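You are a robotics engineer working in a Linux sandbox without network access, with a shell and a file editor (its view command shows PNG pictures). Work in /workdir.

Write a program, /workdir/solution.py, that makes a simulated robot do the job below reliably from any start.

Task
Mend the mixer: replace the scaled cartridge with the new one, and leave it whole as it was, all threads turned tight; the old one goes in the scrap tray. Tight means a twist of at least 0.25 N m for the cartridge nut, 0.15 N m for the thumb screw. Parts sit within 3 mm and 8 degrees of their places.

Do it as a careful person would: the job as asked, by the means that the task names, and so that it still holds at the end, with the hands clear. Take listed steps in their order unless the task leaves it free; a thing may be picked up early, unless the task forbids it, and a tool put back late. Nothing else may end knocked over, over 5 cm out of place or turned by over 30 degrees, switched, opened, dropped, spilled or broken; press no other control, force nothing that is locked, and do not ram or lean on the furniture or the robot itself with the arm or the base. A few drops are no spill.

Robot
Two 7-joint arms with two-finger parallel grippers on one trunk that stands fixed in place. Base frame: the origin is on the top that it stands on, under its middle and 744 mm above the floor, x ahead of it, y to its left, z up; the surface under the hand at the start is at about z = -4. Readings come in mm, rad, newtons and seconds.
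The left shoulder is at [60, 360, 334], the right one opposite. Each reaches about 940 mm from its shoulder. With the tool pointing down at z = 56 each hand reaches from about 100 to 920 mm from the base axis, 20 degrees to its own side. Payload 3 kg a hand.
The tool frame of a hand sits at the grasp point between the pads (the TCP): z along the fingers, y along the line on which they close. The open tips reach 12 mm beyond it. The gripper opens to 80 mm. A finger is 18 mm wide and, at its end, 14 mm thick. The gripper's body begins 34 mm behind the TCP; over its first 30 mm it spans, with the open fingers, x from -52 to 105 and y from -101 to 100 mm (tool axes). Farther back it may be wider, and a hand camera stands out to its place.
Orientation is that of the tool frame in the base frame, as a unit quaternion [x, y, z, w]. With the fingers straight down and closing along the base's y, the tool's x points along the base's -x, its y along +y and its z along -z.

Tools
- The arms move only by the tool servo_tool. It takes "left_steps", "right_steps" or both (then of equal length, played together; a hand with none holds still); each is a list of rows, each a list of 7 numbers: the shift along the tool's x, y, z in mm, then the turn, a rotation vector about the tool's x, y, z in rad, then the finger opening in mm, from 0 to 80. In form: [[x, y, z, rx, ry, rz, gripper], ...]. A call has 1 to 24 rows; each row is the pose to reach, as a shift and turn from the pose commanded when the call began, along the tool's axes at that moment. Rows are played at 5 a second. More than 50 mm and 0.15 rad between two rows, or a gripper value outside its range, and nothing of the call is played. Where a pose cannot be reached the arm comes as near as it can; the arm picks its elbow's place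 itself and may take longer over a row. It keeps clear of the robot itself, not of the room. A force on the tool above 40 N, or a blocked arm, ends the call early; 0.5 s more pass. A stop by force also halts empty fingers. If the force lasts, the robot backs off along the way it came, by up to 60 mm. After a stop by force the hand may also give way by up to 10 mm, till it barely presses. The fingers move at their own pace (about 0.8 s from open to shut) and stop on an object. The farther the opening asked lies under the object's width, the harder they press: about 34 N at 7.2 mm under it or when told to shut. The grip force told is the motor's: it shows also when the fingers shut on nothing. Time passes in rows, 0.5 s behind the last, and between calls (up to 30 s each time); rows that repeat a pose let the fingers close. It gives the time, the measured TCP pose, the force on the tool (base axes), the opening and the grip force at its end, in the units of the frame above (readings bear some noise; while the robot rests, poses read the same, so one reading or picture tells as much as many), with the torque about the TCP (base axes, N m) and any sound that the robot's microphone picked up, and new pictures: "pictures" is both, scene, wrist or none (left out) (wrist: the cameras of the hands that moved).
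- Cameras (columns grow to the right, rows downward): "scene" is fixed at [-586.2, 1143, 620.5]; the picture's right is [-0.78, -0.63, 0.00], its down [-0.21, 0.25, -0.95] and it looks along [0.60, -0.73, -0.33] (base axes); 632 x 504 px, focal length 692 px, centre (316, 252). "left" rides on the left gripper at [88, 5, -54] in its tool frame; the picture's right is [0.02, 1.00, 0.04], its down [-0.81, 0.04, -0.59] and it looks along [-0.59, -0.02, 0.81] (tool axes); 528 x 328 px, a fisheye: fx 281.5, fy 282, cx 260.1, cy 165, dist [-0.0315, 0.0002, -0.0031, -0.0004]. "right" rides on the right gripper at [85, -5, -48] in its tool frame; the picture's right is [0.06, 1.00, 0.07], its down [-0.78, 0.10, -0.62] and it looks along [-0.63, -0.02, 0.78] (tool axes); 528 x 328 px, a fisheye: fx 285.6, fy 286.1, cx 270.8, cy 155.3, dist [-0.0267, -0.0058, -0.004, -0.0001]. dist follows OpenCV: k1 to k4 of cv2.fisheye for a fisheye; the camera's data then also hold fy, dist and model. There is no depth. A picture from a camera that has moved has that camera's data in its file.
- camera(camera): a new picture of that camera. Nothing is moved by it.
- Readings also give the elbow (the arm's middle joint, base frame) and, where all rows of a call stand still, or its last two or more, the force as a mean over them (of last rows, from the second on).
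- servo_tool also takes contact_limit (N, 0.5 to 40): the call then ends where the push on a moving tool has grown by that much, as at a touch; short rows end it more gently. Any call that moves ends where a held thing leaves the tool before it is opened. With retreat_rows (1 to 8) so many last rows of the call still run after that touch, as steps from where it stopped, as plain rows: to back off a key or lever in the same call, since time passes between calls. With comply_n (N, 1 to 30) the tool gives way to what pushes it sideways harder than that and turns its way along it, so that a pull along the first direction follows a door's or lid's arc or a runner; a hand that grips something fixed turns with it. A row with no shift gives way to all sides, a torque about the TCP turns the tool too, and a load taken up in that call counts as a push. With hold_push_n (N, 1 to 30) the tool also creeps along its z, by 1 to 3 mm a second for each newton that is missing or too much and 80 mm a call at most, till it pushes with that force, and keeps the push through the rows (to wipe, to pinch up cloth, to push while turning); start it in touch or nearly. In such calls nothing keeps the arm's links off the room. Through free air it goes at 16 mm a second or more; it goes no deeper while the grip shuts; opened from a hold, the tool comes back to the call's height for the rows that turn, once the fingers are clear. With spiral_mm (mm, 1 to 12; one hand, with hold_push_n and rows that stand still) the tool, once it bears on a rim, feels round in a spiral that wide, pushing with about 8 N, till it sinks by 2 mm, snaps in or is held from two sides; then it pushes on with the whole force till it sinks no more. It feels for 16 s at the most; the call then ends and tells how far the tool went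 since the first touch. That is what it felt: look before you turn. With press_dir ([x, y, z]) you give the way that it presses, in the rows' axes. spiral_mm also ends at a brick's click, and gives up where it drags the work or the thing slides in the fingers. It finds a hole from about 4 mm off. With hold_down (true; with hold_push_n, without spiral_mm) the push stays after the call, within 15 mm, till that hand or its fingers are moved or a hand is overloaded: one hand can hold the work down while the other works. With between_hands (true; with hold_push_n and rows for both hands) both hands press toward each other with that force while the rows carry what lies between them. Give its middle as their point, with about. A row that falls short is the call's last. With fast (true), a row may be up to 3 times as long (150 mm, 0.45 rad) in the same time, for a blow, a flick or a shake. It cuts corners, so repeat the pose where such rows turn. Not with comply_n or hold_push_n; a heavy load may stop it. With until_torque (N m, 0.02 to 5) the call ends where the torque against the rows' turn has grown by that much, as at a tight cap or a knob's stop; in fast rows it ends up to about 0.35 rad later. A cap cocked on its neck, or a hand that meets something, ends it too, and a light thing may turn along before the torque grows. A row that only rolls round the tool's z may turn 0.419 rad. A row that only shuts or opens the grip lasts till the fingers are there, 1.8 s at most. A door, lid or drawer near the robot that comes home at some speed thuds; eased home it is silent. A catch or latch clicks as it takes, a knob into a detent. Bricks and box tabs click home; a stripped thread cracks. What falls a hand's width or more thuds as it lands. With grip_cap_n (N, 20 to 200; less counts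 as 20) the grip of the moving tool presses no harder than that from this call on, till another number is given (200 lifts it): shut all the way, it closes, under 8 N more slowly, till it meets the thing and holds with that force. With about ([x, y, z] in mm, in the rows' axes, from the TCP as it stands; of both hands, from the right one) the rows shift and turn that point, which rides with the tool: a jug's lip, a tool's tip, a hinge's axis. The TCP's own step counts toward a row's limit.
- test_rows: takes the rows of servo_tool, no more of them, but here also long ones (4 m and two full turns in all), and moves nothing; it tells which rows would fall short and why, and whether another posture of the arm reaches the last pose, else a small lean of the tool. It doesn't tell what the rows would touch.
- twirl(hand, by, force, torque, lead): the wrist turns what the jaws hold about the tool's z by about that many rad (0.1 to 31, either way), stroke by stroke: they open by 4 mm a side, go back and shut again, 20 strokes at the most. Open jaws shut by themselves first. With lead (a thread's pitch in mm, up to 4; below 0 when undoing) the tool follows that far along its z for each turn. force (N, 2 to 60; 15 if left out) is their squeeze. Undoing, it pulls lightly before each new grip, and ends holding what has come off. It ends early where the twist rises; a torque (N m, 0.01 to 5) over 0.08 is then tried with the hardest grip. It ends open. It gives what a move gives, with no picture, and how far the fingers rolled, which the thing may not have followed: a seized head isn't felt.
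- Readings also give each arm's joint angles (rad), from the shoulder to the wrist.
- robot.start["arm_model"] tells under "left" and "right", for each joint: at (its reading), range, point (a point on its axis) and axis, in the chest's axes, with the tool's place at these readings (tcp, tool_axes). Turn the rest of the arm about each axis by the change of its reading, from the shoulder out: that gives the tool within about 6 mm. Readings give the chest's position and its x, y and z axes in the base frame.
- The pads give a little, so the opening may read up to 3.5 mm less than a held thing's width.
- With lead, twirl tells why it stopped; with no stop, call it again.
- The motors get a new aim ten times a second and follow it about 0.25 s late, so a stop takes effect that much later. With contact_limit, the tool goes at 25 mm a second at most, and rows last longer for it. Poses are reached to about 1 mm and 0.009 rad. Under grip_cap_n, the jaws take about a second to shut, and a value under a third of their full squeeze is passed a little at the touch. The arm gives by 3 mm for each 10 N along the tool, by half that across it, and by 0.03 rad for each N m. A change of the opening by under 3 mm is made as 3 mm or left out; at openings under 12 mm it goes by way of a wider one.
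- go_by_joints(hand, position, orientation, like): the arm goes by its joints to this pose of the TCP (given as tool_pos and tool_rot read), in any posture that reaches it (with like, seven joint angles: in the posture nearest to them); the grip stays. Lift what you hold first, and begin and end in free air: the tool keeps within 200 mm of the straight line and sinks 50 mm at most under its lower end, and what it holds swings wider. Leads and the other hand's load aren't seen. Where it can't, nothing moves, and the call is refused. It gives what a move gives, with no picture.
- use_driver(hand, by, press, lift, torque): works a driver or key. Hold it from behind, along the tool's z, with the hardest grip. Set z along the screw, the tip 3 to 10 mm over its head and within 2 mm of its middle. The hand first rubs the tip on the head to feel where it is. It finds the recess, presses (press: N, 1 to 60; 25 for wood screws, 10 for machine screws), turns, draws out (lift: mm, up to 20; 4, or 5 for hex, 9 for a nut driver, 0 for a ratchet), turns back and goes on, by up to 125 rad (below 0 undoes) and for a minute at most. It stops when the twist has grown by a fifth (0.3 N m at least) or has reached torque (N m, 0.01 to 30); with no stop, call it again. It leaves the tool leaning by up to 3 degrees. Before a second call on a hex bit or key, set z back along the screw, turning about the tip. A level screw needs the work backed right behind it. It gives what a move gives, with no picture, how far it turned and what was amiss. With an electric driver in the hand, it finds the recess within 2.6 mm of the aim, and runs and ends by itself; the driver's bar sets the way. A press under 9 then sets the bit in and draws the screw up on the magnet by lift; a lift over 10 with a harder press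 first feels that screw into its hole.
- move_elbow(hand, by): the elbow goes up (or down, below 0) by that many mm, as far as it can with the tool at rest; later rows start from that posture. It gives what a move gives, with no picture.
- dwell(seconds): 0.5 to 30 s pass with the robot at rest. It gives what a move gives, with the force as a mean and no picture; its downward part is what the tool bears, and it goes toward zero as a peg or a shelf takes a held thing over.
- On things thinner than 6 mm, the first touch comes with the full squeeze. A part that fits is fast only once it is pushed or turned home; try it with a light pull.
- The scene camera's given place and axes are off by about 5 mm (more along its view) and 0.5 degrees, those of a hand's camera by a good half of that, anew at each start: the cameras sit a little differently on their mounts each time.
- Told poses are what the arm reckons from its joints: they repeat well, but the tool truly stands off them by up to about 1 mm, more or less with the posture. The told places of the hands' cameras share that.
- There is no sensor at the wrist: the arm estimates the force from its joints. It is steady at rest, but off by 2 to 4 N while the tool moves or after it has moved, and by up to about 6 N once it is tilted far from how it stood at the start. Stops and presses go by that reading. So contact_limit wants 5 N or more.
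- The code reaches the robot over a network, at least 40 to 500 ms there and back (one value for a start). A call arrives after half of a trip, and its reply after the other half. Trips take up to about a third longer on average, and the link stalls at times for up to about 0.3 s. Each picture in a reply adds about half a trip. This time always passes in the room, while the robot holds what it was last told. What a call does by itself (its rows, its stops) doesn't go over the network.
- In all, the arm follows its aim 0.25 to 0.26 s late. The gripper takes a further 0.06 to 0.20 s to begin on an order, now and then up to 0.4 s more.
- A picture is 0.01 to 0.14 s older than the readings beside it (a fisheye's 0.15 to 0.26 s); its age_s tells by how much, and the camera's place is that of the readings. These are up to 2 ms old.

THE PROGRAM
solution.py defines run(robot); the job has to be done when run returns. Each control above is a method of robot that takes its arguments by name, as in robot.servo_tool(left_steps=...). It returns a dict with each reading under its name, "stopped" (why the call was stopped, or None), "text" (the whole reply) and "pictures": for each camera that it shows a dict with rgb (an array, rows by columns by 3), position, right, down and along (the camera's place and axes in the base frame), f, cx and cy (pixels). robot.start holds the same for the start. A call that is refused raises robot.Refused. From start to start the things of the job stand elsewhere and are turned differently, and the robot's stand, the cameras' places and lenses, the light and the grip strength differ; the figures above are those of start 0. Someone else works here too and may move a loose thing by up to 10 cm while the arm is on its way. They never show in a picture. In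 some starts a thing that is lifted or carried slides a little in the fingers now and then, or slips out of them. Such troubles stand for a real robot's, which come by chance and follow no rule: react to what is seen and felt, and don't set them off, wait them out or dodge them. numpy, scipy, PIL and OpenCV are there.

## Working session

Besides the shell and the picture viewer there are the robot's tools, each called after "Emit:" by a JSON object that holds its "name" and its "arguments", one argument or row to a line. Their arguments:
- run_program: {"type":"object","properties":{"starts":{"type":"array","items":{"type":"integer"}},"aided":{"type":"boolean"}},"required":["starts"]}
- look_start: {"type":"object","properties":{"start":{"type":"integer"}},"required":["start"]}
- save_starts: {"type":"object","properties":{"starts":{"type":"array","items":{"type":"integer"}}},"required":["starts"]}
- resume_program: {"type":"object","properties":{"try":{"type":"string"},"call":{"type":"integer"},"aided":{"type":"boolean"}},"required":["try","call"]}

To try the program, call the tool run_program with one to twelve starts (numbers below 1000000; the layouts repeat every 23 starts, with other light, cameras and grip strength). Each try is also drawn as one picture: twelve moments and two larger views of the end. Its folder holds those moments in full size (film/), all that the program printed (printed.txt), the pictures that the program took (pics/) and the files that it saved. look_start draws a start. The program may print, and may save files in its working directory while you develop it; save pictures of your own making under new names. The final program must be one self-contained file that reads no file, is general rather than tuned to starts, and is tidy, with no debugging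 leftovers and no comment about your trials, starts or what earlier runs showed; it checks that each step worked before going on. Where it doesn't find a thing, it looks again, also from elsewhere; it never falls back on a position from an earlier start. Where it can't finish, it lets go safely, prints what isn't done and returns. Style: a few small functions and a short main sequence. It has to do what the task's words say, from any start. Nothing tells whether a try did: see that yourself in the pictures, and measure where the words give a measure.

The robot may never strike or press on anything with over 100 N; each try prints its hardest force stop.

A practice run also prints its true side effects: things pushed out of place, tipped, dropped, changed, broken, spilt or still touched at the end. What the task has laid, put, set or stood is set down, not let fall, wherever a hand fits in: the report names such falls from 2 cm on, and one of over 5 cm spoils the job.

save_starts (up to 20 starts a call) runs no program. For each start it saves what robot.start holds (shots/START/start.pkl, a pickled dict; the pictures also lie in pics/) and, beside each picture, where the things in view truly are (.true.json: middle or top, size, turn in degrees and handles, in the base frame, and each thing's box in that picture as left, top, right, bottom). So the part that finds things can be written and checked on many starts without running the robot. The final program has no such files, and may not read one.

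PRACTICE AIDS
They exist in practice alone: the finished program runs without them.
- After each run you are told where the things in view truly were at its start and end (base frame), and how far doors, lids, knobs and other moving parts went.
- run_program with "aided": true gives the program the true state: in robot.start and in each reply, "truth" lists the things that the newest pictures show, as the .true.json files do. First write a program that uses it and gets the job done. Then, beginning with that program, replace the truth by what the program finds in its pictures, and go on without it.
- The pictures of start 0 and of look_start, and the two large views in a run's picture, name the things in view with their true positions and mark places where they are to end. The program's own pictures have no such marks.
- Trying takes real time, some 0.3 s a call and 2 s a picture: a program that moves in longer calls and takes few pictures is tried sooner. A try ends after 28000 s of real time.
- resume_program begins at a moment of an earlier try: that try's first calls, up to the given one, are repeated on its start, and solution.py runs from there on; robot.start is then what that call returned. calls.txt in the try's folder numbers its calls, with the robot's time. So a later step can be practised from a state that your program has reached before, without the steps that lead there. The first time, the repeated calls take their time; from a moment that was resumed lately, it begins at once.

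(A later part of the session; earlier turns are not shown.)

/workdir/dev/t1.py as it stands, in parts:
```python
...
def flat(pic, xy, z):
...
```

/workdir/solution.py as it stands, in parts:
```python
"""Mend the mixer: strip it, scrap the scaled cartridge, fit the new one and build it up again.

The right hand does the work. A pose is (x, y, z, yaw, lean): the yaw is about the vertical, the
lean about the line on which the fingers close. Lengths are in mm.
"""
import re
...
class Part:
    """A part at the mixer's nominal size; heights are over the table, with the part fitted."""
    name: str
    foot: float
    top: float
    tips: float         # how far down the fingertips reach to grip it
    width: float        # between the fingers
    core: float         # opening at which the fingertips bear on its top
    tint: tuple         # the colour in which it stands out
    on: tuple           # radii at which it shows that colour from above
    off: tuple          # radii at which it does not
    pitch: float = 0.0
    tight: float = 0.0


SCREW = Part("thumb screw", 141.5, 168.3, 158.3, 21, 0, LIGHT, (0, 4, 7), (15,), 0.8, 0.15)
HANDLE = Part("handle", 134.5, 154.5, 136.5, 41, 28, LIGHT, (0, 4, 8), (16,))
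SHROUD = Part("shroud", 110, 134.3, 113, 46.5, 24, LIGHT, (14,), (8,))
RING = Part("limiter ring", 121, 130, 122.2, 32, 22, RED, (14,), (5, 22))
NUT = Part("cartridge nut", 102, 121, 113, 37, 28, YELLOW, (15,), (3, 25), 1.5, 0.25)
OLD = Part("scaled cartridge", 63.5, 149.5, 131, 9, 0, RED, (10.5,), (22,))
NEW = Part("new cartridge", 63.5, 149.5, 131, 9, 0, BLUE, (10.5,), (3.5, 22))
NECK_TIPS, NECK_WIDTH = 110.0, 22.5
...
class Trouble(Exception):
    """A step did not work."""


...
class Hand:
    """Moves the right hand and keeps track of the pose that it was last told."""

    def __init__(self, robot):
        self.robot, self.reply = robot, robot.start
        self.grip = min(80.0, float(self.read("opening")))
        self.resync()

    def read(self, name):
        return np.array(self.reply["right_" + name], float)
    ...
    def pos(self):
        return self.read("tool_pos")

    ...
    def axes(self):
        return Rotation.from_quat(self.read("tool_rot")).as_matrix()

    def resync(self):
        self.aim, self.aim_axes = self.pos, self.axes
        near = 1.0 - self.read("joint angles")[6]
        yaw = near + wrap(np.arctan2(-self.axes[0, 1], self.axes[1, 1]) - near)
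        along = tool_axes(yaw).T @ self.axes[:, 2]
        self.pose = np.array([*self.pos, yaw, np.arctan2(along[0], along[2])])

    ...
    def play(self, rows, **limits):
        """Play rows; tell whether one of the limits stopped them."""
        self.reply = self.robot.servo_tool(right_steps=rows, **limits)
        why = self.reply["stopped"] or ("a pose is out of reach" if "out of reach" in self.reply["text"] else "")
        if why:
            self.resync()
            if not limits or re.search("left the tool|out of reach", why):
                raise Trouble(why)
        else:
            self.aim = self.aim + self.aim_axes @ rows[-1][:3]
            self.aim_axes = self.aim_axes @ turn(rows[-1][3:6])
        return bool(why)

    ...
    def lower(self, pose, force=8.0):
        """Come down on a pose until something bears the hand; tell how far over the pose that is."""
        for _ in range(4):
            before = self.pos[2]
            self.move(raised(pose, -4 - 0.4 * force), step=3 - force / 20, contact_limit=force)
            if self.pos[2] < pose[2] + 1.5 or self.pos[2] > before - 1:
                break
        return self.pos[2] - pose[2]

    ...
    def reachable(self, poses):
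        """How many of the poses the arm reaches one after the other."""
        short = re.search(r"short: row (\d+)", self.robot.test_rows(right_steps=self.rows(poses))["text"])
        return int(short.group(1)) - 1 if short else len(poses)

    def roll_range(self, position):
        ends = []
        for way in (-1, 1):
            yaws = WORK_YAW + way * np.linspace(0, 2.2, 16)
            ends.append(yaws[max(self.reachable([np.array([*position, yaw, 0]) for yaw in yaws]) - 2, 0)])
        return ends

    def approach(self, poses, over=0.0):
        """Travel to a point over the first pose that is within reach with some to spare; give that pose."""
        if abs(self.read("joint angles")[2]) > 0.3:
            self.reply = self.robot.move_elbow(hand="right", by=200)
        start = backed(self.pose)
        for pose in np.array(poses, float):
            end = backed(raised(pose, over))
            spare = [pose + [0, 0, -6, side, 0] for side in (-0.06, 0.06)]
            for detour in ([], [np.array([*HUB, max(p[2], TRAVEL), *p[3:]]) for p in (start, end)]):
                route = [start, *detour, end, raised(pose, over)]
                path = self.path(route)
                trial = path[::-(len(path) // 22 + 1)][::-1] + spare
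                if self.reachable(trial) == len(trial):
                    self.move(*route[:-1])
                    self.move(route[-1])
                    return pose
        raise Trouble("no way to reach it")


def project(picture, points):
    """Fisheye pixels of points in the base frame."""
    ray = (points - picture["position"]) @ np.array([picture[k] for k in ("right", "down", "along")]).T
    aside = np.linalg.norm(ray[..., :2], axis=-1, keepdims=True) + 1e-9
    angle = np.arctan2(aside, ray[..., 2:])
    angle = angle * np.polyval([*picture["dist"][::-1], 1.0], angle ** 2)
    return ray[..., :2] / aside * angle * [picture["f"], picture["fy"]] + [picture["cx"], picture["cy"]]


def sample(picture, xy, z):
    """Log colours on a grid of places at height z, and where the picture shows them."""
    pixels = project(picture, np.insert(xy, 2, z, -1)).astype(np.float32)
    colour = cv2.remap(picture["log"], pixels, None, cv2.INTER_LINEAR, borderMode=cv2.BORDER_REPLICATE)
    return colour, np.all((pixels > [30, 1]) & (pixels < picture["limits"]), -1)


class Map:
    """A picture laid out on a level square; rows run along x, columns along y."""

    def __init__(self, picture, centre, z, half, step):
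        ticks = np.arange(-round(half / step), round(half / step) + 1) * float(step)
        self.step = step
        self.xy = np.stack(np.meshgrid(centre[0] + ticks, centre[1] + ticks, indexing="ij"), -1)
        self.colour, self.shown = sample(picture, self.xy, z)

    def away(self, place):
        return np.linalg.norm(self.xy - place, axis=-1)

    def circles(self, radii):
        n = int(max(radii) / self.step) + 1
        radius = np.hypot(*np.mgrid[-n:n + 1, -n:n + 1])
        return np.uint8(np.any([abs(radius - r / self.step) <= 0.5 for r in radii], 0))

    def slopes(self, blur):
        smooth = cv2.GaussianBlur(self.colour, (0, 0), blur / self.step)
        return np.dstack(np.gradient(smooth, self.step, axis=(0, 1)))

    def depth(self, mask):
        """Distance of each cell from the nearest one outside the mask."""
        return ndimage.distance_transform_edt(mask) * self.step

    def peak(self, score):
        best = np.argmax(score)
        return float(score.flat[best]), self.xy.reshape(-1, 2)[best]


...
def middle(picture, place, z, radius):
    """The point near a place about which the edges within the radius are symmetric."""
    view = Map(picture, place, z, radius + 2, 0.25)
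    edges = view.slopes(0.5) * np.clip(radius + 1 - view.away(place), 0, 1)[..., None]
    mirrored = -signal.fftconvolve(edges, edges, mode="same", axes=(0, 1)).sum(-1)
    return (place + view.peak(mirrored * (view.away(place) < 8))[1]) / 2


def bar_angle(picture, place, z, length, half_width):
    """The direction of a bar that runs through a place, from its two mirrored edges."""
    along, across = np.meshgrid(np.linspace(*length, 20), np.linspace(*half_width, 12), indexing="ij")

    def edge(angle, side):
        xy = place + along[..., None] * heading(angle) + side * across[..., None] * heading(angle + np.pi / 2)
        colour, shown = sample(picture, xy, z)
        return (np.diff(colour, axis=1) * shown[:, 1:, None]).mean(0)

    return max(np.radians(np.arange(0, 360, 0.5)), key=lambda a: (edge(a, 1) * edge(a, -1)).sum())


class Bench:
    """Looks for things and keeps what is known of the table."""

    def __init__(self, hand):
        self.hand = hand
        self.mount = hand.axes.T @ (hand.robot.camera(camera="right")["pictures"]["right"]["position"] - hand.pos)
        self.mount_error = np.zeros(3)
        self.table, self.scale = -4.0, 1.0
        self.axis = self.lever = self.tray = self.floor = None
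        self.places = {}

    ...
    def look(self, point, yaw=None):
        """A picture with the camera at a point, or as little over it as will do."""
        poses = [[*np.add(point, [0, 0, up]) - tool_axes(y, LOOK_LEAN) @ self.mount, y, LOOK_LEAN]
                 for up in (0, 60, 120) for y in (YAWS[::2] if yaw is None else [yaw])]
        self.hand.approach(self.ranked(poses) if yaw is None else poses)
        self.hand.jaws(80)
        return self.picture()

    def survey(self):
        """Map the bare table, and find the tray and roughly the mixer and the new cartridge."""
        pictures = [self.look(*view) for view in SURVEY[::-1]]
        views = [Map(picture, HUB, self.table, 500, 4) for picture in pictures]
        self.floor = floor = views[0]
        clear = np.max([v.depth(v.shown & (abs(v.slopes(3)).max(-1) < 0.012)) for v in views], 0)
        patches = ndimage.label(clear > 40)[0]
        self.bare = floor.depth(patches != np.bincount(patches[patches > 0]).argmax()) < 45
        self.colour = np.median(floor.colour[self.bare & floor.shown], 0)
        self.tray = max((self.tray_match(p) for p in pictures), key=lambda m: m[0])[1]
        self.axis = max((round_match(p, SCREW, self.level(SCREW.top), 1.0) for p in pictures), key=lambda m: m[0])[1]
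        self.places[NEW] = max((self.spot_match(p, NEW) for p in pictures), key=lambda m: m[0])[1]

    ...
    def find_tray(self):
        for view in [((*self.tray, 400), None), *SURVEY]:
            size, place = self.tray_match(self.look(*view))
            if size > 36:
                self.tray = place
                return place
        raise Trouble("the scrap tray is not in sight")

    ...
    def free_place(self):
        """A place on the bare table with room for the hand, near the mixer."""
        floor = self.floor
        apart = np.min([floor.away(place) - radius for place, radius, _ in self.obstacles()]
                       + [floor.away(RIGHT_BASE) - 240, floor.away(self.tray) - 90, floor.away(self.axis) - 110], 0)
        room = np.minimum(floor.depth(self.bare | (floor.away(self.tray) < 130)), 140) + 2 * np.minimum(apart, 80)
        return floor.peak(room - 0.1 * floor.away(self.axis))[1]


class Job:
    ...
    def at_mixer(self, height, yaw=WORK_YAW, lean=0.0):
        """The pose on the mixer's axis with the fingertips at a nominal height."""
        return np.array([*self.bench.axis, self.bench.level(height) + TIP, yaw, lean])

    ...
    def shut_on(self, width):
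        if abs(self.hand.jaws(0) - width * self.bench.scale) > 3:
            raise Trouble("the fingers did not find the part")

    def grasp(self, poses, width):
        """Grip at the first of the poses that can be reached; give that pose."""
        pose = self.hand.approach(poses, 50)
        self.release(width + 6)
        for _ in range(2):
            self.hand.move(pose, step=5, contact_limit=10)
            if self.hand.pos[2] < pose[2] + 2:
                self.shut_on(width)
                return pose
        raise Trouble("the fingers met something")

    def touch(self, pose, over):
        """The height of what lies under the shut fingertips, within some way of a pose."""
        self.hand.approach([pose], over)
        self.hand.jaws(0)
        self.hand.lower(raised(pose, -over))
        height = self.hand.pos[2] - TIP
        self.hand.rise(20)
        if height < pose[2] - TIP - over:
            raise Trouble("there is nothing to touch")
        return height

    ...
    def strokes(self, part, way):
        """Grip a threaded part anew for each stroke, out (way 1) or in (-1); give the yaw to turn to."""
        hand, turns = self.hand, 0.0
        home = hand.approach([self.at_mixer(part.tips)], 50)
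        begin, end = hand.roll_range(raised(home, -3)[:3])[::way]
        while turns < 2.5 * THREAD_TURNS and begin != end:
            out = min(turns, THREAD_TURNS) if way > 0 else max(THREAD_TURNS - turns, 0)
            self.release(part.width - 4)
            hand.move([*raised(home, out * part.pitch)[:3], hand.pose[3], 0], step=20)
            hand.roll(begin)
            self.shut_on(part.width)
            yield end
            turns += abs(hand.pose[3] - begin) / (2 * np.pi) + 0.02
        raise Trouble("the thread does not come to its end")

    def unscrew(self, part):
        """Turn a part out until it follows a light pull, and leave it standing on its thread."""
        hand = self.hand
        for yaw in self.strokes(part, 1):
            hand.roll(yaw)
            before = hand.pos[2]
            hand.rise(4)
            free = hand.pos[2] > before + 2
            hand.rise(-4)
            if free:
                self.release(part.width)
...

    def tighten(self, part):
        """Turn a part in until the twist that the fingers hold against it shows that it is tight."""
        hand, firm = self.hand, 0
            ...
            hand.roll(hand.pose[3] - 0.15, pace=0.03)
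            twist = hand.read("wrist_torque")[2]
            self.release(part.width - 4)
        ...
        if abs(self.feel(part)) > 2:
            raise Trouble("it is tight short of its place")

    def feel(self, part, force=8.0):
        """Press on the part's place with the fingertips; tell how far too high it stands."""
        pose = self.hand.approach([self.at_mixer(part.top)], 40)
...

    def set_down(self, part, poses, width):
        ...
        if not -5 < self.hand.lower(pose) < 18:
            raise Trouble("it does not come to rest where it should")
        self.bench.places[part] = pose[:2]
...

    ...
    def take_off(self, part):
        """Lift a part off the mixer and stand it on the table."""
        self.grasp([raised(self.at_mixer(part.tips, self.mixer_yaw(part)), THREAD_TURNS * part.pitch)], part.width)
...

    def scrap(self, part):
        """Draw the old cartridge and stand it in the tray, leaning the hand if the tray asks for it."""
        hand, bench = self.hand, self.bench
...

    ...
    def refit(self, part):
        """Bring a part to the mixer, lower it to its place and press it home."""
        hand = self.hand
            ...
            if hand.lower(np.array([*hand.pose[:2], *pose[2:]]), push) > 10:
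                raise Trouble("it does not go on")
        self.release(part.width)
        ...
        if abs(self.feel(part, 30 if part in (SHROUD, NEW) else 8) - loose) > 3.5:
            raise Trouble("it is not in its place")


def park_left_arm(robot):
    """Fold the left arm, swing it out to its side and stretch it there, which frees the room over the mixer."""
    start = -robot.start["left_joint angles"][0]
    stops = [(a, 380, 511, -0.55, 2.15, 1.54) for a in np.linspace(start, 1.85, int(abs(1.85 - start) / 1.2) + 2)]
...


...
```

View /workdir/dev/m.png

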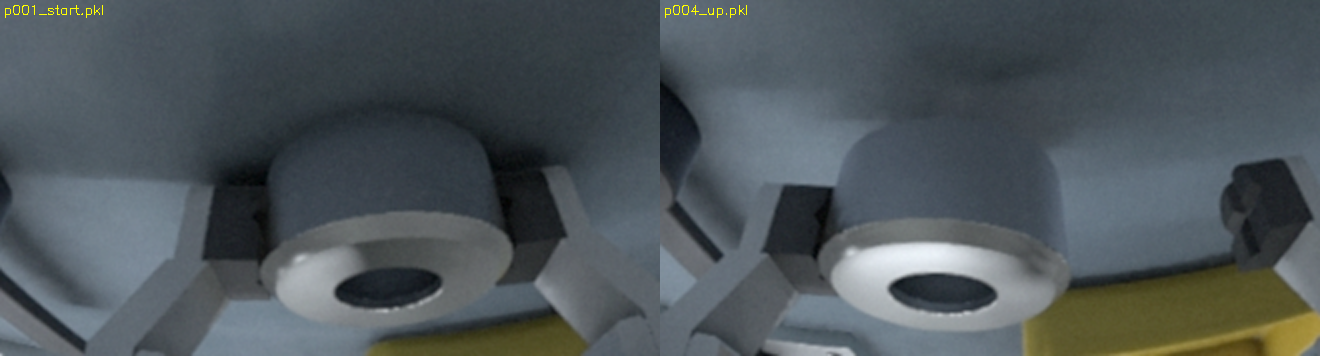

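```bash
cd /workdir; cat > dev/main.py <<'E'
"""Mend the mixer: strip it, scrap the scaled cartridge, fit the new one and build it up again.

The right hand does the work. A pose is (x, y, z, yaw, lean): the yaw is about the vertical, the
lean about the line on which the fingers close. Lengths are in mm.
"""
import re
from dataclasses import dataclass

import cv2
import numpy as np
from scipy import ndimage, signal
from scipy.spatial.transform import Rotation

TIP = 12.0                          # from the TCP to the fingertips
HUB = np.array([300.0, 20.0])       # a place before the robot where the hand can turn freely
RIGHT_BASE, LEFT_BASE = np.array([60.0, -360.0]), np.array([60.0, 360.0])
YAWS = np.arange(-0.8, 4.5, 0.2)    # what the wrist can turn through
WORK_YAW = 2.0                      # keeps the hand's body and camera off the left arm
LOOK_LEAN = 0.5                     # brings what is under the camera into its view
SURVEY = [((400, 0, 470), np.pi / 2), ((200, -30, 470), 0.0), ((200, 170, 470), 0.0)]
BODY = np.array([(x, y, z) for z in (-34, -100, -200) for x in np.linspace(-52, 105, 9)
                 for y in np.linspace(-101, 101, 11) if abs(y) < 45 or (x < 50 and z > -200)])

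LIGHT, RED, YELLOW, BLUE = (1 / 3, 1 / 3, 1 / 3), (1, -1, 0), (0.5, 0.5, -1), (-1, 0, 1)


@dataclass(frozen=True)
class Part:
    """A part at the mixer's nominal size; heights are over the table, with the part fitted."""
    name: str
    foot: float
    top: float
    tips: float         # how far down the fingertips reach to grip it
    width: float        # between the fingers
    core: float         # opening at which the fingertips bear on its top
    area: float         # that it covers on the table
    tint: tuple         # the colour in which it stands out
    on: tuple           # radii at which it shows that colour from above
    off: tuple          # radii at which it does not
    pitch: float = 0.0
    tight: float = 0.0


SCREW = Part("thumb screw", 141.5, 168.3, 158.3, 21, 0, 400, LIGHT, (0, 4, 7), (15,), 0.8, 0.15)
HANDLE = Part("handle", 134.5, 154.5, 136.5, 41, 28, 2800, LIGHT, (0, 4, 8), (16,))
SHROUD = Part("shroud", 110, 134.3, 113, 46.5, 24, 1900, LIGHT, (14,), (8,))
RING = Part("limiter ring", 121, 130, 122.2, 32, 22, 850, RED, (14,), (5, 22))
NUT = Part("cartridge nut", 102, 121, 113, 37, 28, 1200, YELLOW, (15,), (3, 25), 1.5, 0.25)
OLD = Part("scaled cartridge", 63.5, 149.5, 114, 22.5, 0, 2000, RED, (10.5,), (20,))
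NEW = Part("new cartridge", 63.5, 149.5, 131, 9, 0, 2000, BLUE, (10.5,), (3.5, 22))
RIM, SPOUT_TOP, SPOUT_LENGTH, THREAD_TURNS = 110.0, 85.0, 130.0, 3.6


class Trouble(Exception):
    """A step did not work."""


def wrap(angle, period=2 * np.pi):
    return (angle + period / 2) % period - period / 2


def heading(angle):
    return np.array([np.cos(angle), np.sin(angle)])


def turn(vector):
    return Rotation.from_rotvec(vector).as_matrix()


def tool_axes(yaw, lean=0.0):
    return turn([0, 0, yaw]) @ np.diag([-1.0, 1.0, -1.0]) @ turn([0, lean, 0])


def raised(pose, by):
    return pose + np.array([0, 0, by, 0, 0])


def backed(pose, height):
    """The pose drawn back up to a height, about along the fingers."""
    along = tool_axes(pose[3], np.clip(pose[4], -0.6, 0.6))[:, 2]
    return pose + np.array([*along * max(height - pose[2], 0) / along[2], 0, 0])


class Hand:
    """Moves the right hand and keeps track of the pose that it was last told."""

    def __init__(self, robot):
        self.robot, self.reply = robot, robot.start
        self.grip = min(80.0, float(self.read("opening")))
        self.held = 0.0         # the width of what it grips
        self.travel = 235.0     # a height at which the hand and its load clear the work
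        self.resync()

    def read(self, name):
        return np.array(self.reply["right_" + name], float)

    @property
    def pos(self):
        return self.read("tool_pos")

    @property
    def axes(self):
        return Rotation.from_quat(self.read("tool_rot")).as_matrix()

    def resync(self):
        self.aim, self.aim_axes = self.pos, self.axes
        near = 1.0 - self.read("joint angles")[6]
        yaw = near + wrap(np.arctan2(-self.axes[0, 1], self.axes[1, 1]) - near)
        along = tool_axes(yaw).T @ self.axes[:, 2]
        self.pose = np.array([*self.pos, yaw, np.arctan2(along[0], along[2])])

    def path(self, route, step=45.0):
        poses = [self.pose]
        for goal in route:
            gap = goal - poses[-1]
            count = int(max(np.linalg.norm(gap[:3]) / step, np.linalg.norm(gap[3:]) / 0.125)) + 1
            poses += list(np.linspace(poses[-1], goal, count + 1))
        return poses[2:]

    def rows(self, poses):
        rows = [np.zeros(7)]
        for pose in poses:
            spin = Rotation.from_matrix(self.aim_axes.T @ tool_axes(*pose[3:])).as_rotvec()
            if np.linalg.norm(spin - rows[-1][3:6]) > np.pi:
                spin *= 1 - 2 * np.pi / np.linalg.norm(spin)
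            rows.append([*self.aim_axes.T @ (pose[:3] - self.aim), *spin, self.grip])
        return np.array(rows[1:]).tolist()

    def play(self, rows, **limits):
        """Play rows; tell whether one of the limits stopped them."""
        self.reply = self.robot.servo_tool(right_steps=rows, **limits)
        why = self.reply["stopped"] or ("a pose is out of reach" if "out of reach" in self.reply["text"] else "")
        if self.read("opening") < self.held - 3:
            why = "the held thing left the tool"
        if why:
            self.resync()
            if not limits or re.search("left the tool|out of reach", why):
                raise Trouble(why)
        else:
            self.aim = self.aim + self.aim_axes @ rows[-1][:3]
            self.aim_axes = self.aim_axes @ turn(rows[-1][3:6])
        return bool(why)

    def move(self, *route, step=45.0, **limits):
        """Go through the poses or until a touch; after a move in free air, the measured pose trims the aim."""
        poses = self.path(route, step)
        while poses:
            now, poses = poses[:24], poses[24:]
            if self.play(self.rows(now), **limits):
                return
            self.pose = now[-1]
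            if limits and self.pos[2] > self.pose[2] + 1.5:
                return self.rise(self.pos[2] - self.pose[2])
        if step > 10:
            slant = Rotation.from_matrix(self.axes @ self.aim_axes.T).as_rotvec()
            self.aim, self.aim_axes = self.aim + 0.3 * (self.pos - self.aim), turn(0.3 * slant) @ self.aim_axes

    def rise(self, by):
        self.move(raised(self.pose, by), step=8)

    def lower(self, pose, force=8.0):
        """Come down on a pose until something bears the hand; tell how far over the pose that is."""
        for _ in range(4):
            before = self.pos[2]
            self.move(raised(pose, -6 - 0.3 * force), step=3 - force / 20, contact_limit=force)
            if self.pos[2] < pose[2] + 1.5 or self.pos[2] > before - 1:
                break
        return self.pos[2] - pose[2]

    def roll(self, yaw, pace=0.41, **limits):
        by = self.pose[3] - yaw
        count = min(int(abs(by) / pace) + 1, 24)
        if not self.play([[0, 0, 0, 0, 0, by * (k + 1) / count, self.grip] for k in range(count)], **limits):
            self.pose = np.array([*self.pose[:3], yaw, self.pose[4]])

    def jaws(self, opening, squeeze=200):
        self.grip, self.held = min(float(opening), 80.0), 0.0
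        self.play([[0, 0, 0, 0, 0, 0, self.grip]] * 2, grip_cap_n=squeeze)
        return float(self.read("opening"))

    def reachable(self, poses):
        """How many of the poses the arm reaches one after the other."""
        short = re.search(r"short: row (\d+)", self.robot.test_rows(right_steps=self.rows(poses))["text"])
        return int(short.group(1)) - 1 if short else len(poses)

    def roll_range(self, position):
        ends = []
        for way in (-1, 1):
            yaws = WORK_YAW + way * np.linspace(0, 2.2, 16)
            ends.append(yaws[max(self.reachable([np.array([*position, yaw, 0]) for yaw in yaws]) - 2, 0)])
        return ends

    def routes(self, goal):
        """Ways to a pose over the work, the plainest first."""
        if np.linalg.norm(goal[:2] - self.pose[:2]) < 8 and abs(goal[4] - self.pose[4]) < 0.05:
            top = max(goal[2], self.pose[2])
            return [[raised(pose, top - pose[2]) for pose in (self.pose, goal)]]
        high, low = ([backed(pose, self.travel - less) for pose in (self.pose, goal)] for less in (0, 22))
        return [high, [high[0], *(np.array([*HUB, *pose[2:]]) for pose in high), high[1]], low]

    def approach(self, poses, over=0.0):
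        """Travel to a point over the first pose that is within reach with some to spare; give that pose."""
        if abs(self.read("joint angles")[2]) > 0.6:
            self.reply = self.robot.move_elbow(hand="right", by=200)
        for pose in np.array(poses, float):
            goal = raised(pose, over)
            for route in self.routes(goal):
                path = self.path([*route, goal])
                trial = path[::-(len(path) // 22 + 1)][::-1] + [pose + [0, 0, -6, side, 0] for side in (-0.05, 0.05)]
                if self.reachable(trial) == len(trial):
                    self.move(*route, step=30 if self.held else 45)
                    self.move(goal, step=30)
                    return pose
        raise Trouble("no way to reach it")


def project(picture, points):
    """Fisheye pixels of points in the base frame."""
    ray = (points - picture["position"]) @ np.array([picture[k] for k in ("right", "down", "along")]).T
    aside = np.linalg.norm(ray[..., :2], axis=-1, keepdims=True) + 1e-9
    angle = np.arctan2(aside, ray[..., 2:])
    angle = angle * np.polyval([*picture["dist"][::-1], 1.0], angle ** 2)
    return ray[..., :2] / aside * angle * [picture["f"], picture["fy"]] + [picture["cx"], picture["cy"]]


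def sample(picture, xy, z):
    """Log colours on a grid of places at height z, and where the picture shows them."""
    pixels = project(picture, np.insert(xy, 2, z, -1)).astype(np.float32)
    colour = cv2.remap(picture["log"], pixels, None, cv2.INTER_LINEAR, borderMode=cv2.BORDER_REPLICATE)
    return colour, np.all((pixels > [30, 1]) & (pixels < picture["limits"]), -1)


class Map:
    """A picture laid out on a level square; rows run along x, columns along y."""

    def __init__(self, picture, centre, z, half, step):
        ticks = np.arange(-round(half / step), round(half / step) + 1) * float(step)
        self.step, self.z, self.eye = step, z, picture["position"]
        self.xy = np.stack(np.meshgrid(centre[0] + ticks, centre[1] + ticks, indexing="ij"), -1)
        self.colour, self.shown = sample(picture, self.xy, z)

    def away(self, place):
        return np.hypot(self.xy[:, :1, 0] - place[0], self.xy[:1, :, 1] - place[1])

    def behind(self, place, radius, z):
        """The cells that a level disc at height z hides."""
        gain = (self.eye[2] - self.z) / (self.eye[2] - z)
        return self.away(self.eye[:2] + gain * (place - self.eye[:2])) < gain * radius

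    def circles(self, radii):
        n = int(max(radii) / self.step) + 1
        radius = np.hypot(*np.mgrid[-n:n + 1, -n:n + 1])
        return np.uint8(np.any([abs(radius - r / self.step) <= 0.5 for r in radii], 0))

    def slopes(self, blur):
        smooth = cv2.GaussianBlur(self.colour, (0, 0), blur / self.step)
        return np.dstack(np.gradient(smooth, self.step, axis=(0, 1)))

    def depth(self, mask):
        """Distance of each cell from the nearest one outside the mask."""
        return ndimage.distance_transform_edt(mask) * self.step

    def peak(self, score):
        best = np.argmax(score)
        return float(score.flat[best]), self.xy.reshape(-1, 2)[best]


def best(matches):
    """The place of the match with the highest score."""
    return max(matches, key=lambda match: match[0])[1]


def round_match(view, part, scale):
    """By what contrast a place looks most like the part's top, and that place."""
    tint = view.colour @ np.float32(part.tint)
    contrast = (cv2.erode(tint, view.circles(np.multiply(part.on, scale)))
                - cv2.dilate(tint, view.circles(np.multiply(part.off, scale))))
    return view.peak(contrast * (view.depth(np.pad(view.shown[1:-1, 1:-1], 1)) > max(part.on + part.off)))


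def middle(picture, place, z, radius):
    """The point near a place about which the edges within the radius are symmetric."""
    view = Map(picture, place, z, radius + 2, 0.25)
    edges = view.slopes(0.5) * np.clip(radius + 1 - view.away(place), 0, 1)[..., None]
    mirrored = -signal.fftconvolve(edges, edges, mode="same", axes=(0, 1)).sum(-1)
    return (place + view.peak(mirrored * (view.away(place) < 8))[1]) / 2


def bar_angle(picture, place, z, length, half_width):
    """The direction of a bar that runs through a place, from its two mirrored edges."""
    along, across = np.meshgrid(np.linspace(*length, 20), np.linspace(*half_width, 12), indexing="ij")

    def edge(angle, side):
        xy = place + along[..., None] * heading(angle) + side * across[..., None] * heading(angle + np.pi / 2)
        colour, shown = sample(picture, xy, z)
        return (np.diff(colour, axis=1) * shown[:, 1:, None]).mean(0)

    return max(np.radians(np.arange(0, 360, 0.5)), key=lambda a: (edge(a, 1) * edge(a, -1)).sum())


def thin_end(cells):
    """The direction in which a long patch of cells tapers."""
    cells = cells - cells.mean(0)
    along = np.linalg.eigh(cells.T @ cells)[1][:, 1]
    return np.arctan2(*(along * np.sum((cells @ along) ** 3))[::-1])


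class Bench:
    """Looks for things and keeps what is known of the table."""

    def __init__(self, hand):
        self.hand = hand
        self.mount_error = np.zeros(3)
        self.mount = hand.axes.T @ (self.picture()["position"] - hand.pos)
        self.table, self.scale = -4.0, 1.0
        self.axis = self.lever = self.tray = None
        self.places = {}        # of the parts that are off the mixer

    def level(self, height):
        return self.table + height * self.scale

    def picture(self):
        hand = self.hand
        picture = dict(hand.robot.camera(camera="right")["pictures"]["right"])
        picture["position"] = picture["position"] + hand.axes @ self.mount_error
        picture["log"] = np.log(cv2.GaussianBlur(np.float32(picture["rgb"]), (0, 0), 0.8) + 8)
        fingertips = project(picture, hand.pos + hand.axes @ [12, 0, TIP])[1]
        picture["limits"], picture["hand"] = (picture["rgb"].shape[1] - 30, fingertips), hand.axes
        return picture

    def look(self, point, yaw=None):
        """A picture with the camera at a point, or as little over it as will do."""
        poses = [[*np.add(point, [0, 0, up]) - tool_axes(y, LOOK_LEAN) @ self.mount, y, LOOK_LEAN]
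                 for up in (0, 60, 120) for y in (YAWS[:-5:2] if yaw is None else [yaw])]
        self.hand.approach(self.ranked(poses) if yaw is None else poses)
        self.hand.jaws(80)
        return self.picture()

    def survey(self):
        """Map the bare table, and find the tray and roughly the mixer and the new cartridge."""
        self.pictures = [self.look(*view) for view in SURVEY]
        views = [Map(picture, HUB, self.table, 500, 4) for picture in self.pictures]
        self.floor = floor = views[0]
        clear = np.max([v.depth(v.shown & (abs(v.slopes(3)).max(-1) < 0.012)) for v in views], 0)
        patches = ndimage.label(clear > 40)[0]
        self.bare = floor.depth(patches != np.bincount(patches[(patches > 0) & (floor.away(HUB) < 200)]).argmax()) < 45
        self.colour = np.median(floor.colour[self.bare & floor.shown], 0)
        self.tray = best(map(self.tray_match, self.pictures))
        self.axis = best(round_match(Map(p, p["position"], self.level(SCREW.top), 300, 1.5), SCREW, 1.0)
                         for p in self.pictures)
        views = [Map(picture, HUB, self.table + 25, 400, 4) for picture in self.pictures]
        self.places[NEW] = best(v.peak(ndimage.gaussian_filter((v.colour - self.colour) @ BLUE * v.shown, 2))
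                                for v in views)

    def tray_match(self, picture):
        view = Map(picture, HUB, self.table + 15, 450, 3)
        yellow = ndimage.binary_fill_holes(view.shown & ((view.colour - self.colour) @ YELLOW > 0.5))
        return view.peak(ndimage.gaussian_filter(view.depth(yellow), 3))

    def find_tray(self):
        for view in [((*self.tray, 400), None), *SURVEY]:
            size, place = self.tray_match(self.look(*view))
            if size > 36:
                self.tray = place
                return place
        raise Trouble("the scrap tray is not in sight")

    def find(self, part, place, z):
        """The middle of the top, at height z, of a part that stands near a place, with the picture; or None."""
        for up in (140, 150, 200):
            picture = self.look((*place, z + up))
            contrast, seen = round_match(Map(picture, place, z, 60, 1), part, self.scale)
            if contrast > 0.15 and np.linalg.norm(seen - place) < 8:
                return middle(picture, seen, z, self.scale * max(part.width / 2 + 3, 17)), picture
            if contrast > 0.05:
                place = seen
        return None

    def search(self, part):
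        """Seek a part among what has changed since the survey; give the cells that it covers, or None."""
        known = [(self.axis + d * heading(self.lever), 26 if d == 0 else 16, self.level(z))
                 for d in range(0, 100, 15) for z in ((115, 140, 165) if d == 0 else (150,))]
        known += [(place, radius + 5, z) for place, radius, top in self.loose(part) for z in np.linspace(self.table, top, 4)]
        patches = [(0.3, None)]
        for view, before in zip(SURVEY, self.pictures):
            now, then = (Map(p, HUB, self.table + 14, 380, 1) for p in (self.look(*view), before))
            change = now.colour - then.colour
            change -= cv2.resize(ndimage.median_filter(change[::10, ::10], (13, 13, 1)), now.shown.shape)
            changed = ndimage.binary_fill_holes((np.linalg.norm(change, axis=-1) > 0.25) & now.shown)
            changed &= ~np.any([now.behind(*disc) for disc in known], 0) & (now.away(RIGHT_BASE) > 220)
            labels, count = ndimage.label(ndimage.binary_opening(changed, iterations=3))
            new_edges = abs(now.slopes(1)).sum(-1) - abs(then.slopes(1)).sum(-1)
            for patch in (labels == k + 1 for k in range(count)):
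                fit = np.exp(-abs(np.log(patch.sum() / part.area / self.scale ** 2)))
                tinted = part.tint == LIGHT or (now.colour[patch].mean(0) - self.colour) @ part.tint > 0.15
                patches.append((fit * tinted * (new_edges[patch].mean() > 0), now.xy[patch]))
        cells = best(patches)
        if cells is not None:
            self.places[part] = cells.mean(0) - 25 * (part is HANDLE) * heading(thin_end(cells))
        return cells

    def lever_angle(self, picture, hub, z):
        return bar_angle(picture, hub, z, np.array([27, 65]) * self.scale, np.array([6, 13]) * self.scale)

    def loose(self, but=None):
        """The parts on the table as upright drums: place, radius, top."""
        return [(place + d * heading(self.lever or 0), 25, self.level(part.top - part.foot + 8))
                for part, place in self.places.items() if part is not but
                for d in ((0, 35, 70) if part is HANDLE else (0,))]

    def obstacles(self):
        """All known things as upright drums."""
        stripped = OLD in self.places and NEW in self.places
        things = [(self.axis, 26, RIM if stripped else SCREW.top), (self.tray, 70, 32)]
        if self.lever is not None:
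            things += [(self.axis + d * heading(self.lever), 18, SPOUT_TOP) for d in np.arange(40, SPOUT_LENGTH, 25)]
        return [(place, radius, self.level(top)) for place, radius, top in things] + self.loose()

    def ranked(self, poses):
        """The poses at which the hand's body is clear of things, the roomiest and easiest first."""
        things, costs = self.obstacles(), []
        for pose in np.array(poses, float):
            axes = tool_axes(*pose[3:])
            body = pose[:3] + BODY @ axes.T
            gap = min(body[:, 2].min() - self.table,
                      *(np.maximum(np.linalg.norm(body[:, :2] - place, axis=1) - radius, body[:, 2] - top).min()
                        for place, radius, top in things if np.linalg.norm(place - pose[:2]) > 30))
            cells = np.int32((body[:, :2] - self.floor.xy[0, 0]) / self.floor.step).clip(0, len(self.bare) - 1)
            clutter = np.mean(~self.bare[tuple(cells.T)] & (body[:, 2] < 300) & (body[:, 0] > self.axis[0] + 100))
            wrist = np.linalg.norm(pose[:2] - 250 * axes[:2, 2] - HUB)
            strain = 0.3 * abs(pose[3] - WORK_YAW) + abs(pose[4]) + (wrist + pose[2]) / 300
            costs.append(4 / gap + 6 * clutter + strain if gap > 3 else np.inf)
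        return [poses[k] for k in np.argsort(costs) if costs[k] < np.inf]

    def free_place(self):
        """A place on the bare table with room for the hand, near the mixer."""
        floor = self.floor
        keep_off = [(RIGHT_BASE, 240), (LEFT_BASE, 280), (self.tray, 90), (self.axis, 110)]
        apart = np.min([floor.away(place) - radius for place, radius, *_ in self.obstacles() + keep_off], 0)
        room = np.minimum(floor.depth(self.bare | (floor.away(self.tray) < 130)), 140) + 2 * np.minimum(apart, 80)
        return floor.peak(room - 0.1 * floor.away(self.axis))[1]


class Job:
    """The steps of the repair. Each can be begun again after trouble."""

    def __init__(self, robot):
        self.hand = Hand(robot)
        self.bench = Bench(self.hand)
        self.hang = None        # while a part is carried: how far its foot is under the TCP

    def at_mixer(self, height, yaw=WORK_YAW, lean=0.0):
        """The pose on the mixer's axis with the fingertips at a nominal height."""
        return np.array([*self.bench.axis, self.bench.level(height) + TIP, yaw, lean])

    def seat(self, part):
        """The pose that holds a loose part on the mixer, and how far over it the part is clear."""
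        yaw = {HANDLE: self.bench.lever - 0.5, NEW: self.bench.lever - np.pi / 2}.get(part, WORK_YAW)
        clear = ((RIM + 8 if part in (OLD, NEW) else OLD.top) - part.foot) * self.bench.scale + 14
        return raised(self.at_mixer(part.tips, yaw), THREAD_TURNS * part.pitch), clear

    def release(self, by=16):
        self.hand.jaws(self.hand.read("opening") + by)
        self.hang = None

    def shut_on(self, width, squeeze=200):
        self.hand.held = self.hand.jaws(0, squeeze)
        if abs(self.hand.held - width * self.bench.scale) > 3:
            raise Trouble("the fingers did not find the part")

    def straddle(self, poses, width):
        """Bring the open fingers down round a part, at the first of the poses that can be reached."""
        self.hand.jaws(width * self.bench.scale + 20)
        pose = self.hand.approach(poses, 35)
        for _ in range(2):
            if self.hand.pos[2] > pose[2] + 2:
                self.hand.move(pose, step=4, contact_limit=10)
        if self.hand.pos[2] > pose[2] + 10:
            raise Trouble("the fingers met something")

    def lift(self, part, poses, by=35.0):
        self.straddle(poses, part.width)
        self.shut_on(part.width, 28 if part in (SHROUD, RING) else 200)
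        self.hang = (part.tips - part.foot) * self.bench.scale + TIP
        self.hand.rise(by)

    def set_down(self, part, place=None, lean=None):
        """Stand the carried part at a place, or else at a free one."""
        hand, bench = self.hand, self.bench
        bench.places.pop(part, None)
        place = bench.free_place() if place is None else place
        poses = [[*place, bench.table + self.hang, yaw, hand.pose[4] if lean is None else lean]
                 for yaw in ([self.seat(part)[0][3]] if part is HANDLE else YAWS)]
        if not -7 < hand.lower(hand.approach(bench.ranked(poses), 45)) < 18:
            raise Trouble("it does not come to rest where it should")
        bench.places[part] = place
        self.release()
        hand.rise(50)

    def touch(self, pose, over):
        """The height of what lies under the shut fingertips, within some way of a pose."""
        self.hand.approach([pose], over)
        self.hand.jaws(0)
        self.hand.lower(raised(pose, -over))
        height = self.hand.pos[2] - TIP
        self.hand.rise(20)
        if height < pose[2] - TIP - over:
            raise Trouble("there is nothing to touch")
        return height

    def feel(self, part, force=8.0):
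        """Press on the part's place with the fingertips; tell how far too high it stands."""
        pose = self.hand.approach([self.at_mixer(part.top)], 30)
        self.hand.jaws(part.core * self.bench.scale)
        high = self.hand.lower(pose, force)
        self.hand.move(raised(pose, 30))
        return high

    def see_screw(self):
        sight = self.bench.find(SCREW, self.bench.axis, self.bench.level(SCREW.top))
        if not sight:
            raise Trouble("the mixer is not in sight")
        return sight

    def measure(self, part):
        """Find the mixer by its screw; feel the table, the mixer's size and its axis, and true the camera."""
        hand, bench = self.hand, self.bench
        bench.survey()
        bench.table = self.touch(np.array([*bench.free_place(), bench.table + TIP, WORK_YAW, 0]), 20)
        bench.axis = self.see_screw()[0]
        bench.scale = (self.touch(self.at_mixer(part.top), 25) - bench.table) / part.top
        hand.travel = bench.level(part.top) + 42
        seen, picture = self.see_screw()
        bench.lever = bench.lever_angle(picture, seen, bench.level(HANDLE.top))
        self.straddle([self.at_mixer(part.tips)], part.width)
        for side in (-1, 1, -1, 1):
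            hand.roll(WORK_YAW + side * 0.7)
            hand.move(self.at_mixer(part.tips, hand.pose[3]))
            self.shut_on(part.width)
            across = hand.axes[:2, 1]
            bench.axis = bench.axis + across * ((hand.pos[:2] - bench.axis) @ across)
            self.release()
        hand.roll(WORK_YAW)
        error = picture["hand"].T @ [*bench.axis - seen, 0]
        bench.mount_error += error
        for picture in bench.pictures:
            picture["position"] += picture["hand"] @ error

    def strokes(self, part, way):
        """Grip a threaded part anew for each stroke, out (way 1) or in (-1); give the yaw to turn to."""
        hand, turns, home = self.hand, 0.0, self.at_mixer(part.tips)
        self.straddle([raised(home, 3)], part.width)
        begin, end = hand.roll_range(raised(home, 8)[:3])[::way]
        while turns < 2.5 * THREAD_TURNS and begin != end:
            out = min(turns, THREAD_TURNS) if way > 0 else max(THREAD_TURNS - turns, 0)
            hand.move([*raised(home, out * part.pitch)[:3], hand.pose[3], 0], step=20)
            hand.roll(begin)
            self.shut_on(part.width)
            yield end
            turns += max(abs(hand.pose[3] - begin) / (2 * np.pi), 0.2)
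        raise Trouble("the thread does not come to its end")

    def unscrew(self, part):
        """Turn a part out until it follows a light pull, and leave it standing on its thread."""
        hand = self.hand
        for yaw in self.strokes(part, 1):
            hand.roll(yaw)
            before = hand.pos[2]
            hand.rise(4)
            free = hand.pos[2] > before + 2
            hand.rise(-4)
            self.release(12)
            if free:
                return hand.roll(WORK_YAW)

    def tighten(self, part):
        """Turn a part in until the twist that the fingers hold against it shows that it is tight."""
        hand, firm = self.hand, 0
        for yaw in self.strokes(part, -1):
            hand.rise(-2)
            hand.roll(yaw + 0.25, pace=0.2, until_torque=part.tight + 0.12)
            hand.roll(hand.pose[3] - 0.15, pace=0.03)
            twist = hand.read("wrist_torque")[2]
            self.release(12)
            firm += twist - hand.read("wrist_torque")[2] > 1.15 * part.tight
            if firm == 2:
                break
        hand.roll(WORK_YAW)
        if abs(self.feel(part)) > 2:
            raise Trouble("it is tight short of its place")

    def take_off(self, part):
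        """Lift a part off the mixer and stand it on the table."""
        if part not in self.bench.places:
            pose, clear = self.seat(part)
            self.lift(part, [pose], clear)
            self.set_down(part)

    def stand_up(self, part, cells):
        """Take a lying cartridge by its neck and bring it into the open, upright if the grip allows."""
        bench, way = self.bench, thin_end(cells)
        neck = cells.mean(0) + 25 * bench.scale * heading(way)
        poses = [[*neck, bench.level(19), WORK_YAW + wrap(way + about - WORK_YAW), lean] for about, lean in
                 ((0, 0.8), (np.pi, -0.42), (0, 0), (np.pi, 0), (0, 0.45), (np.pi, 0.45), (0, -0.4), (np.pi, 0.8))]
        self.lift(OLD, bench.ranked(poses[:2]) + bench.ranked(poses[2:]))
        lean = self.hand.pose[4] - np.pi / 2 * np.cos(self.hand.pose[3] - way)
        if not -0.85 < lean < 1.25:
            self.hang, lean = 19 * bench.scale, None
        self.set_down(part, lean=lean)

    def fetch(self, part, lean=0.0):
        """Find a part on the table and lift it upright; from a cramped place it is first moved into the open."""
        bench = self.bench
        top = bench.level(part.top - part.foot)
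        for _ in range(5):
            sight = bench.find(part, bench.places[part], top + 12 * (part is HANDLE))
            if not sight:
                cells = bench.search(part)
                if cells is None:
                    raise Trouble("it is not in sight")
                sight = bench.find(part, bench.places[part], top + 12 * (part is HANDLE))
            if not sight and part in (OLD, NEW):
                self.stand_up(part, cells)
                continue
            if sight:
                (place, picture), yaws = sight, YAWS
                bench.places[part] = place
                if part is HANDLE:
                    yaws = [1.8 + wrap(bench.lever_angle(picture, place, top) - 0.5 - 1.8)]
                if part is NEW:
                    flats = bar_angle(picture, place, top, (-5, 5), np.array([3.3, 6.3]) * bench.scale)
                    yaws = wrap(flats, np.pi) + np.array([0, np.pi])
                poses = bench.ranked([[*place, bench.level(part.tips - part.foot) + TIP, yaw, lean] for yaw in yaws])
                try:
                    pose = self.hand.approach(poses, 50)
                except Trouble:
                    pass
                else:
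                    return self.lift(part, [pose])
            grip = OLD if part is NEW else part
            z = bench.level(max(grip.tips - grip.foot, 4)) + TIP
            self.lift(grip, bench.ranked([[*bench.places[part], z, yaw, tilt] for yaw in YAWS
                                          for tilt in (0, -0.35, 0.45, -0.6, 0.7, -0.85)]))
            self.set_down(part)
        raise Trouble("it cannot be taken up")

    def scrap(self, part):
        """Draw the old cartridge and stand it in the tray, leaning the hand if the tray asks for it."""
        bench = self.bench
        for _ in range(3):
            tray = bench.find_tray()
            if part in bench.places and np.linalg.norm(bench.places[part] - tray) < 25:
                return
            lean = np.clip((np.linalg.norm(tray - RIGHT_BASE) - 300) / 80, -0.65, 0)
            if part in bench.places:
                self.fetch(part, lean)
            else:
                self.lift(part, bench.ranked([self.at_mixer(part.tips, yaw, lean) for yaw in YAWS]), self.seat(part)[1])
            self.set_down(part, tray)
        raise Trouble("it is not in the tray")

    def refit(self, part):
        """Bring a part to the mixer, lower it to its place and press it home."""
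        hand, (pose, clear) = self.hand, self.seat(part)
        if part in self.bench.places:
            self.fetch(part)
            hand.approach([pose], clear)
            push = 22 if part is NEW else 10
            if hand.lower(pose, push) > 10:
                hand.play([[0, 0, 0, 0, 0, 0, 0]] * 2, hold_push_n=10, spiral_mm=4)
                hand.resync()
                if hand.lower(np.array([*hand.pose[:2], *pose[2:]]), push) > 10:
                    raise Trouble("it does not go on")
            self.release()
            del self.bench.places[part]
        high = self.feel(part, 30 if part in (SHROUD, NEW) else 8) - THREAD_TURNS * part.pitch
        if high > 3.5:
            self.lift(part, [raised(pose, high)], clear - high)
        if abs(high) > 3.5:
            raise Trouble("it is not in its place")

    def recover(self, part):
        """After trouble, set down what the hand carries; else let go, and see whether the part has fallen."""
        hand = self.hand
        if self.hang and abs(hand.read("opening") - hand.held) < 3:
            return self.set_down(part)
        fell = self.hang
        self.release(25)
        if fell:
            self.bench.places.pop(part, None)
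            self.bench.search(part)

    def attempt(self, step, part):
        """Try a step a few times; tell whether it worked."""
        for action in [step, self.recover] * 4:
            try:
                action(part)
                if action == step:
                    return True
            except (Trouble, self.hand.robot.Refused) as trouble:
                print(f"{action.__name__} {part.name}: {trouble}")
        return False


def park_left_arm(robot):
    """Fold the left arm, swing it out to its side and stretch it there, which frees the room over the mixer."""
    start = -robot.start["left_joint angles"][0]
    stops = [(a, 380, 511, -0.55, 2.15, 1.54) for a in np.linspace(start, 1.85, int(abs(1.85 - start) / 1.2) + 2)]
    for angle, reach, z, shoulder, elbow, wrist in [*stops, (1.85, 603, 577, 0.25, 1.1, 1.79)]:
        robot.go_by_joints(hand="left", position=[*(LEFT_BASE + reach * heading(angle)).tolist(), z],
                           orientation=Rotation.from_matrix(tool_axes(angle - 0.5)).as_quat().tolist(),
                           like=[-float(angle), shoulder, 0, elbow, 0, wrist, -0.5])


def run(robot):
    park_left_arm(robot)
    job = Job(robot)
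    steps = [(job.measure, SCREW), (job.unscrew, SCREW), (job.take_off, HANDLE), (job.take_off, SHROUD),
             (job.take_off, RING), (job.unscrew, NUT), (job.take_off, NUT), (job.scrap, OLD),
             (job.refit, NEW), (job.refit, NUT), (job.tighten, NUT), (job.refit, RING),
             (job.refit, SHROUD), (job.refit, HANDLE), (job.tighten, SCREW), (job.scrap, OLD)]
    while steps and job.attempt(*steps[0]):
        steps.pop(0)
    if steps:
        print("Not done:", ", ".join(f"{step.__name__} {part.name}" for step, part in steps))
E
cat > dev/wrap.py <<'E'


# ---------------- development wrapper ----------------
import pickle, traceback, base64, zlib
LOG = open('log.txt', 'w'); ST = dict(depth=0, clock=0, n=0, truth={}, tests=0, tag='', calls=0, k=0, texts=[])
RESUME = None; INJECT = None; VERBOSE = False; LAST = 99
def log(*a): _print('%5.0f' % ST['clock'], ' ' * ST['depth'], *a, file=LOG, flush=True)
_print = print
def print(*a): log('PRINT', *a)
def fmt(v):
    if isinstance(v, Part): return v.name
    if isinstance(v, dict): return '{}'
    if isinstance(v, (float, np.floating)): return '%.2f' % v
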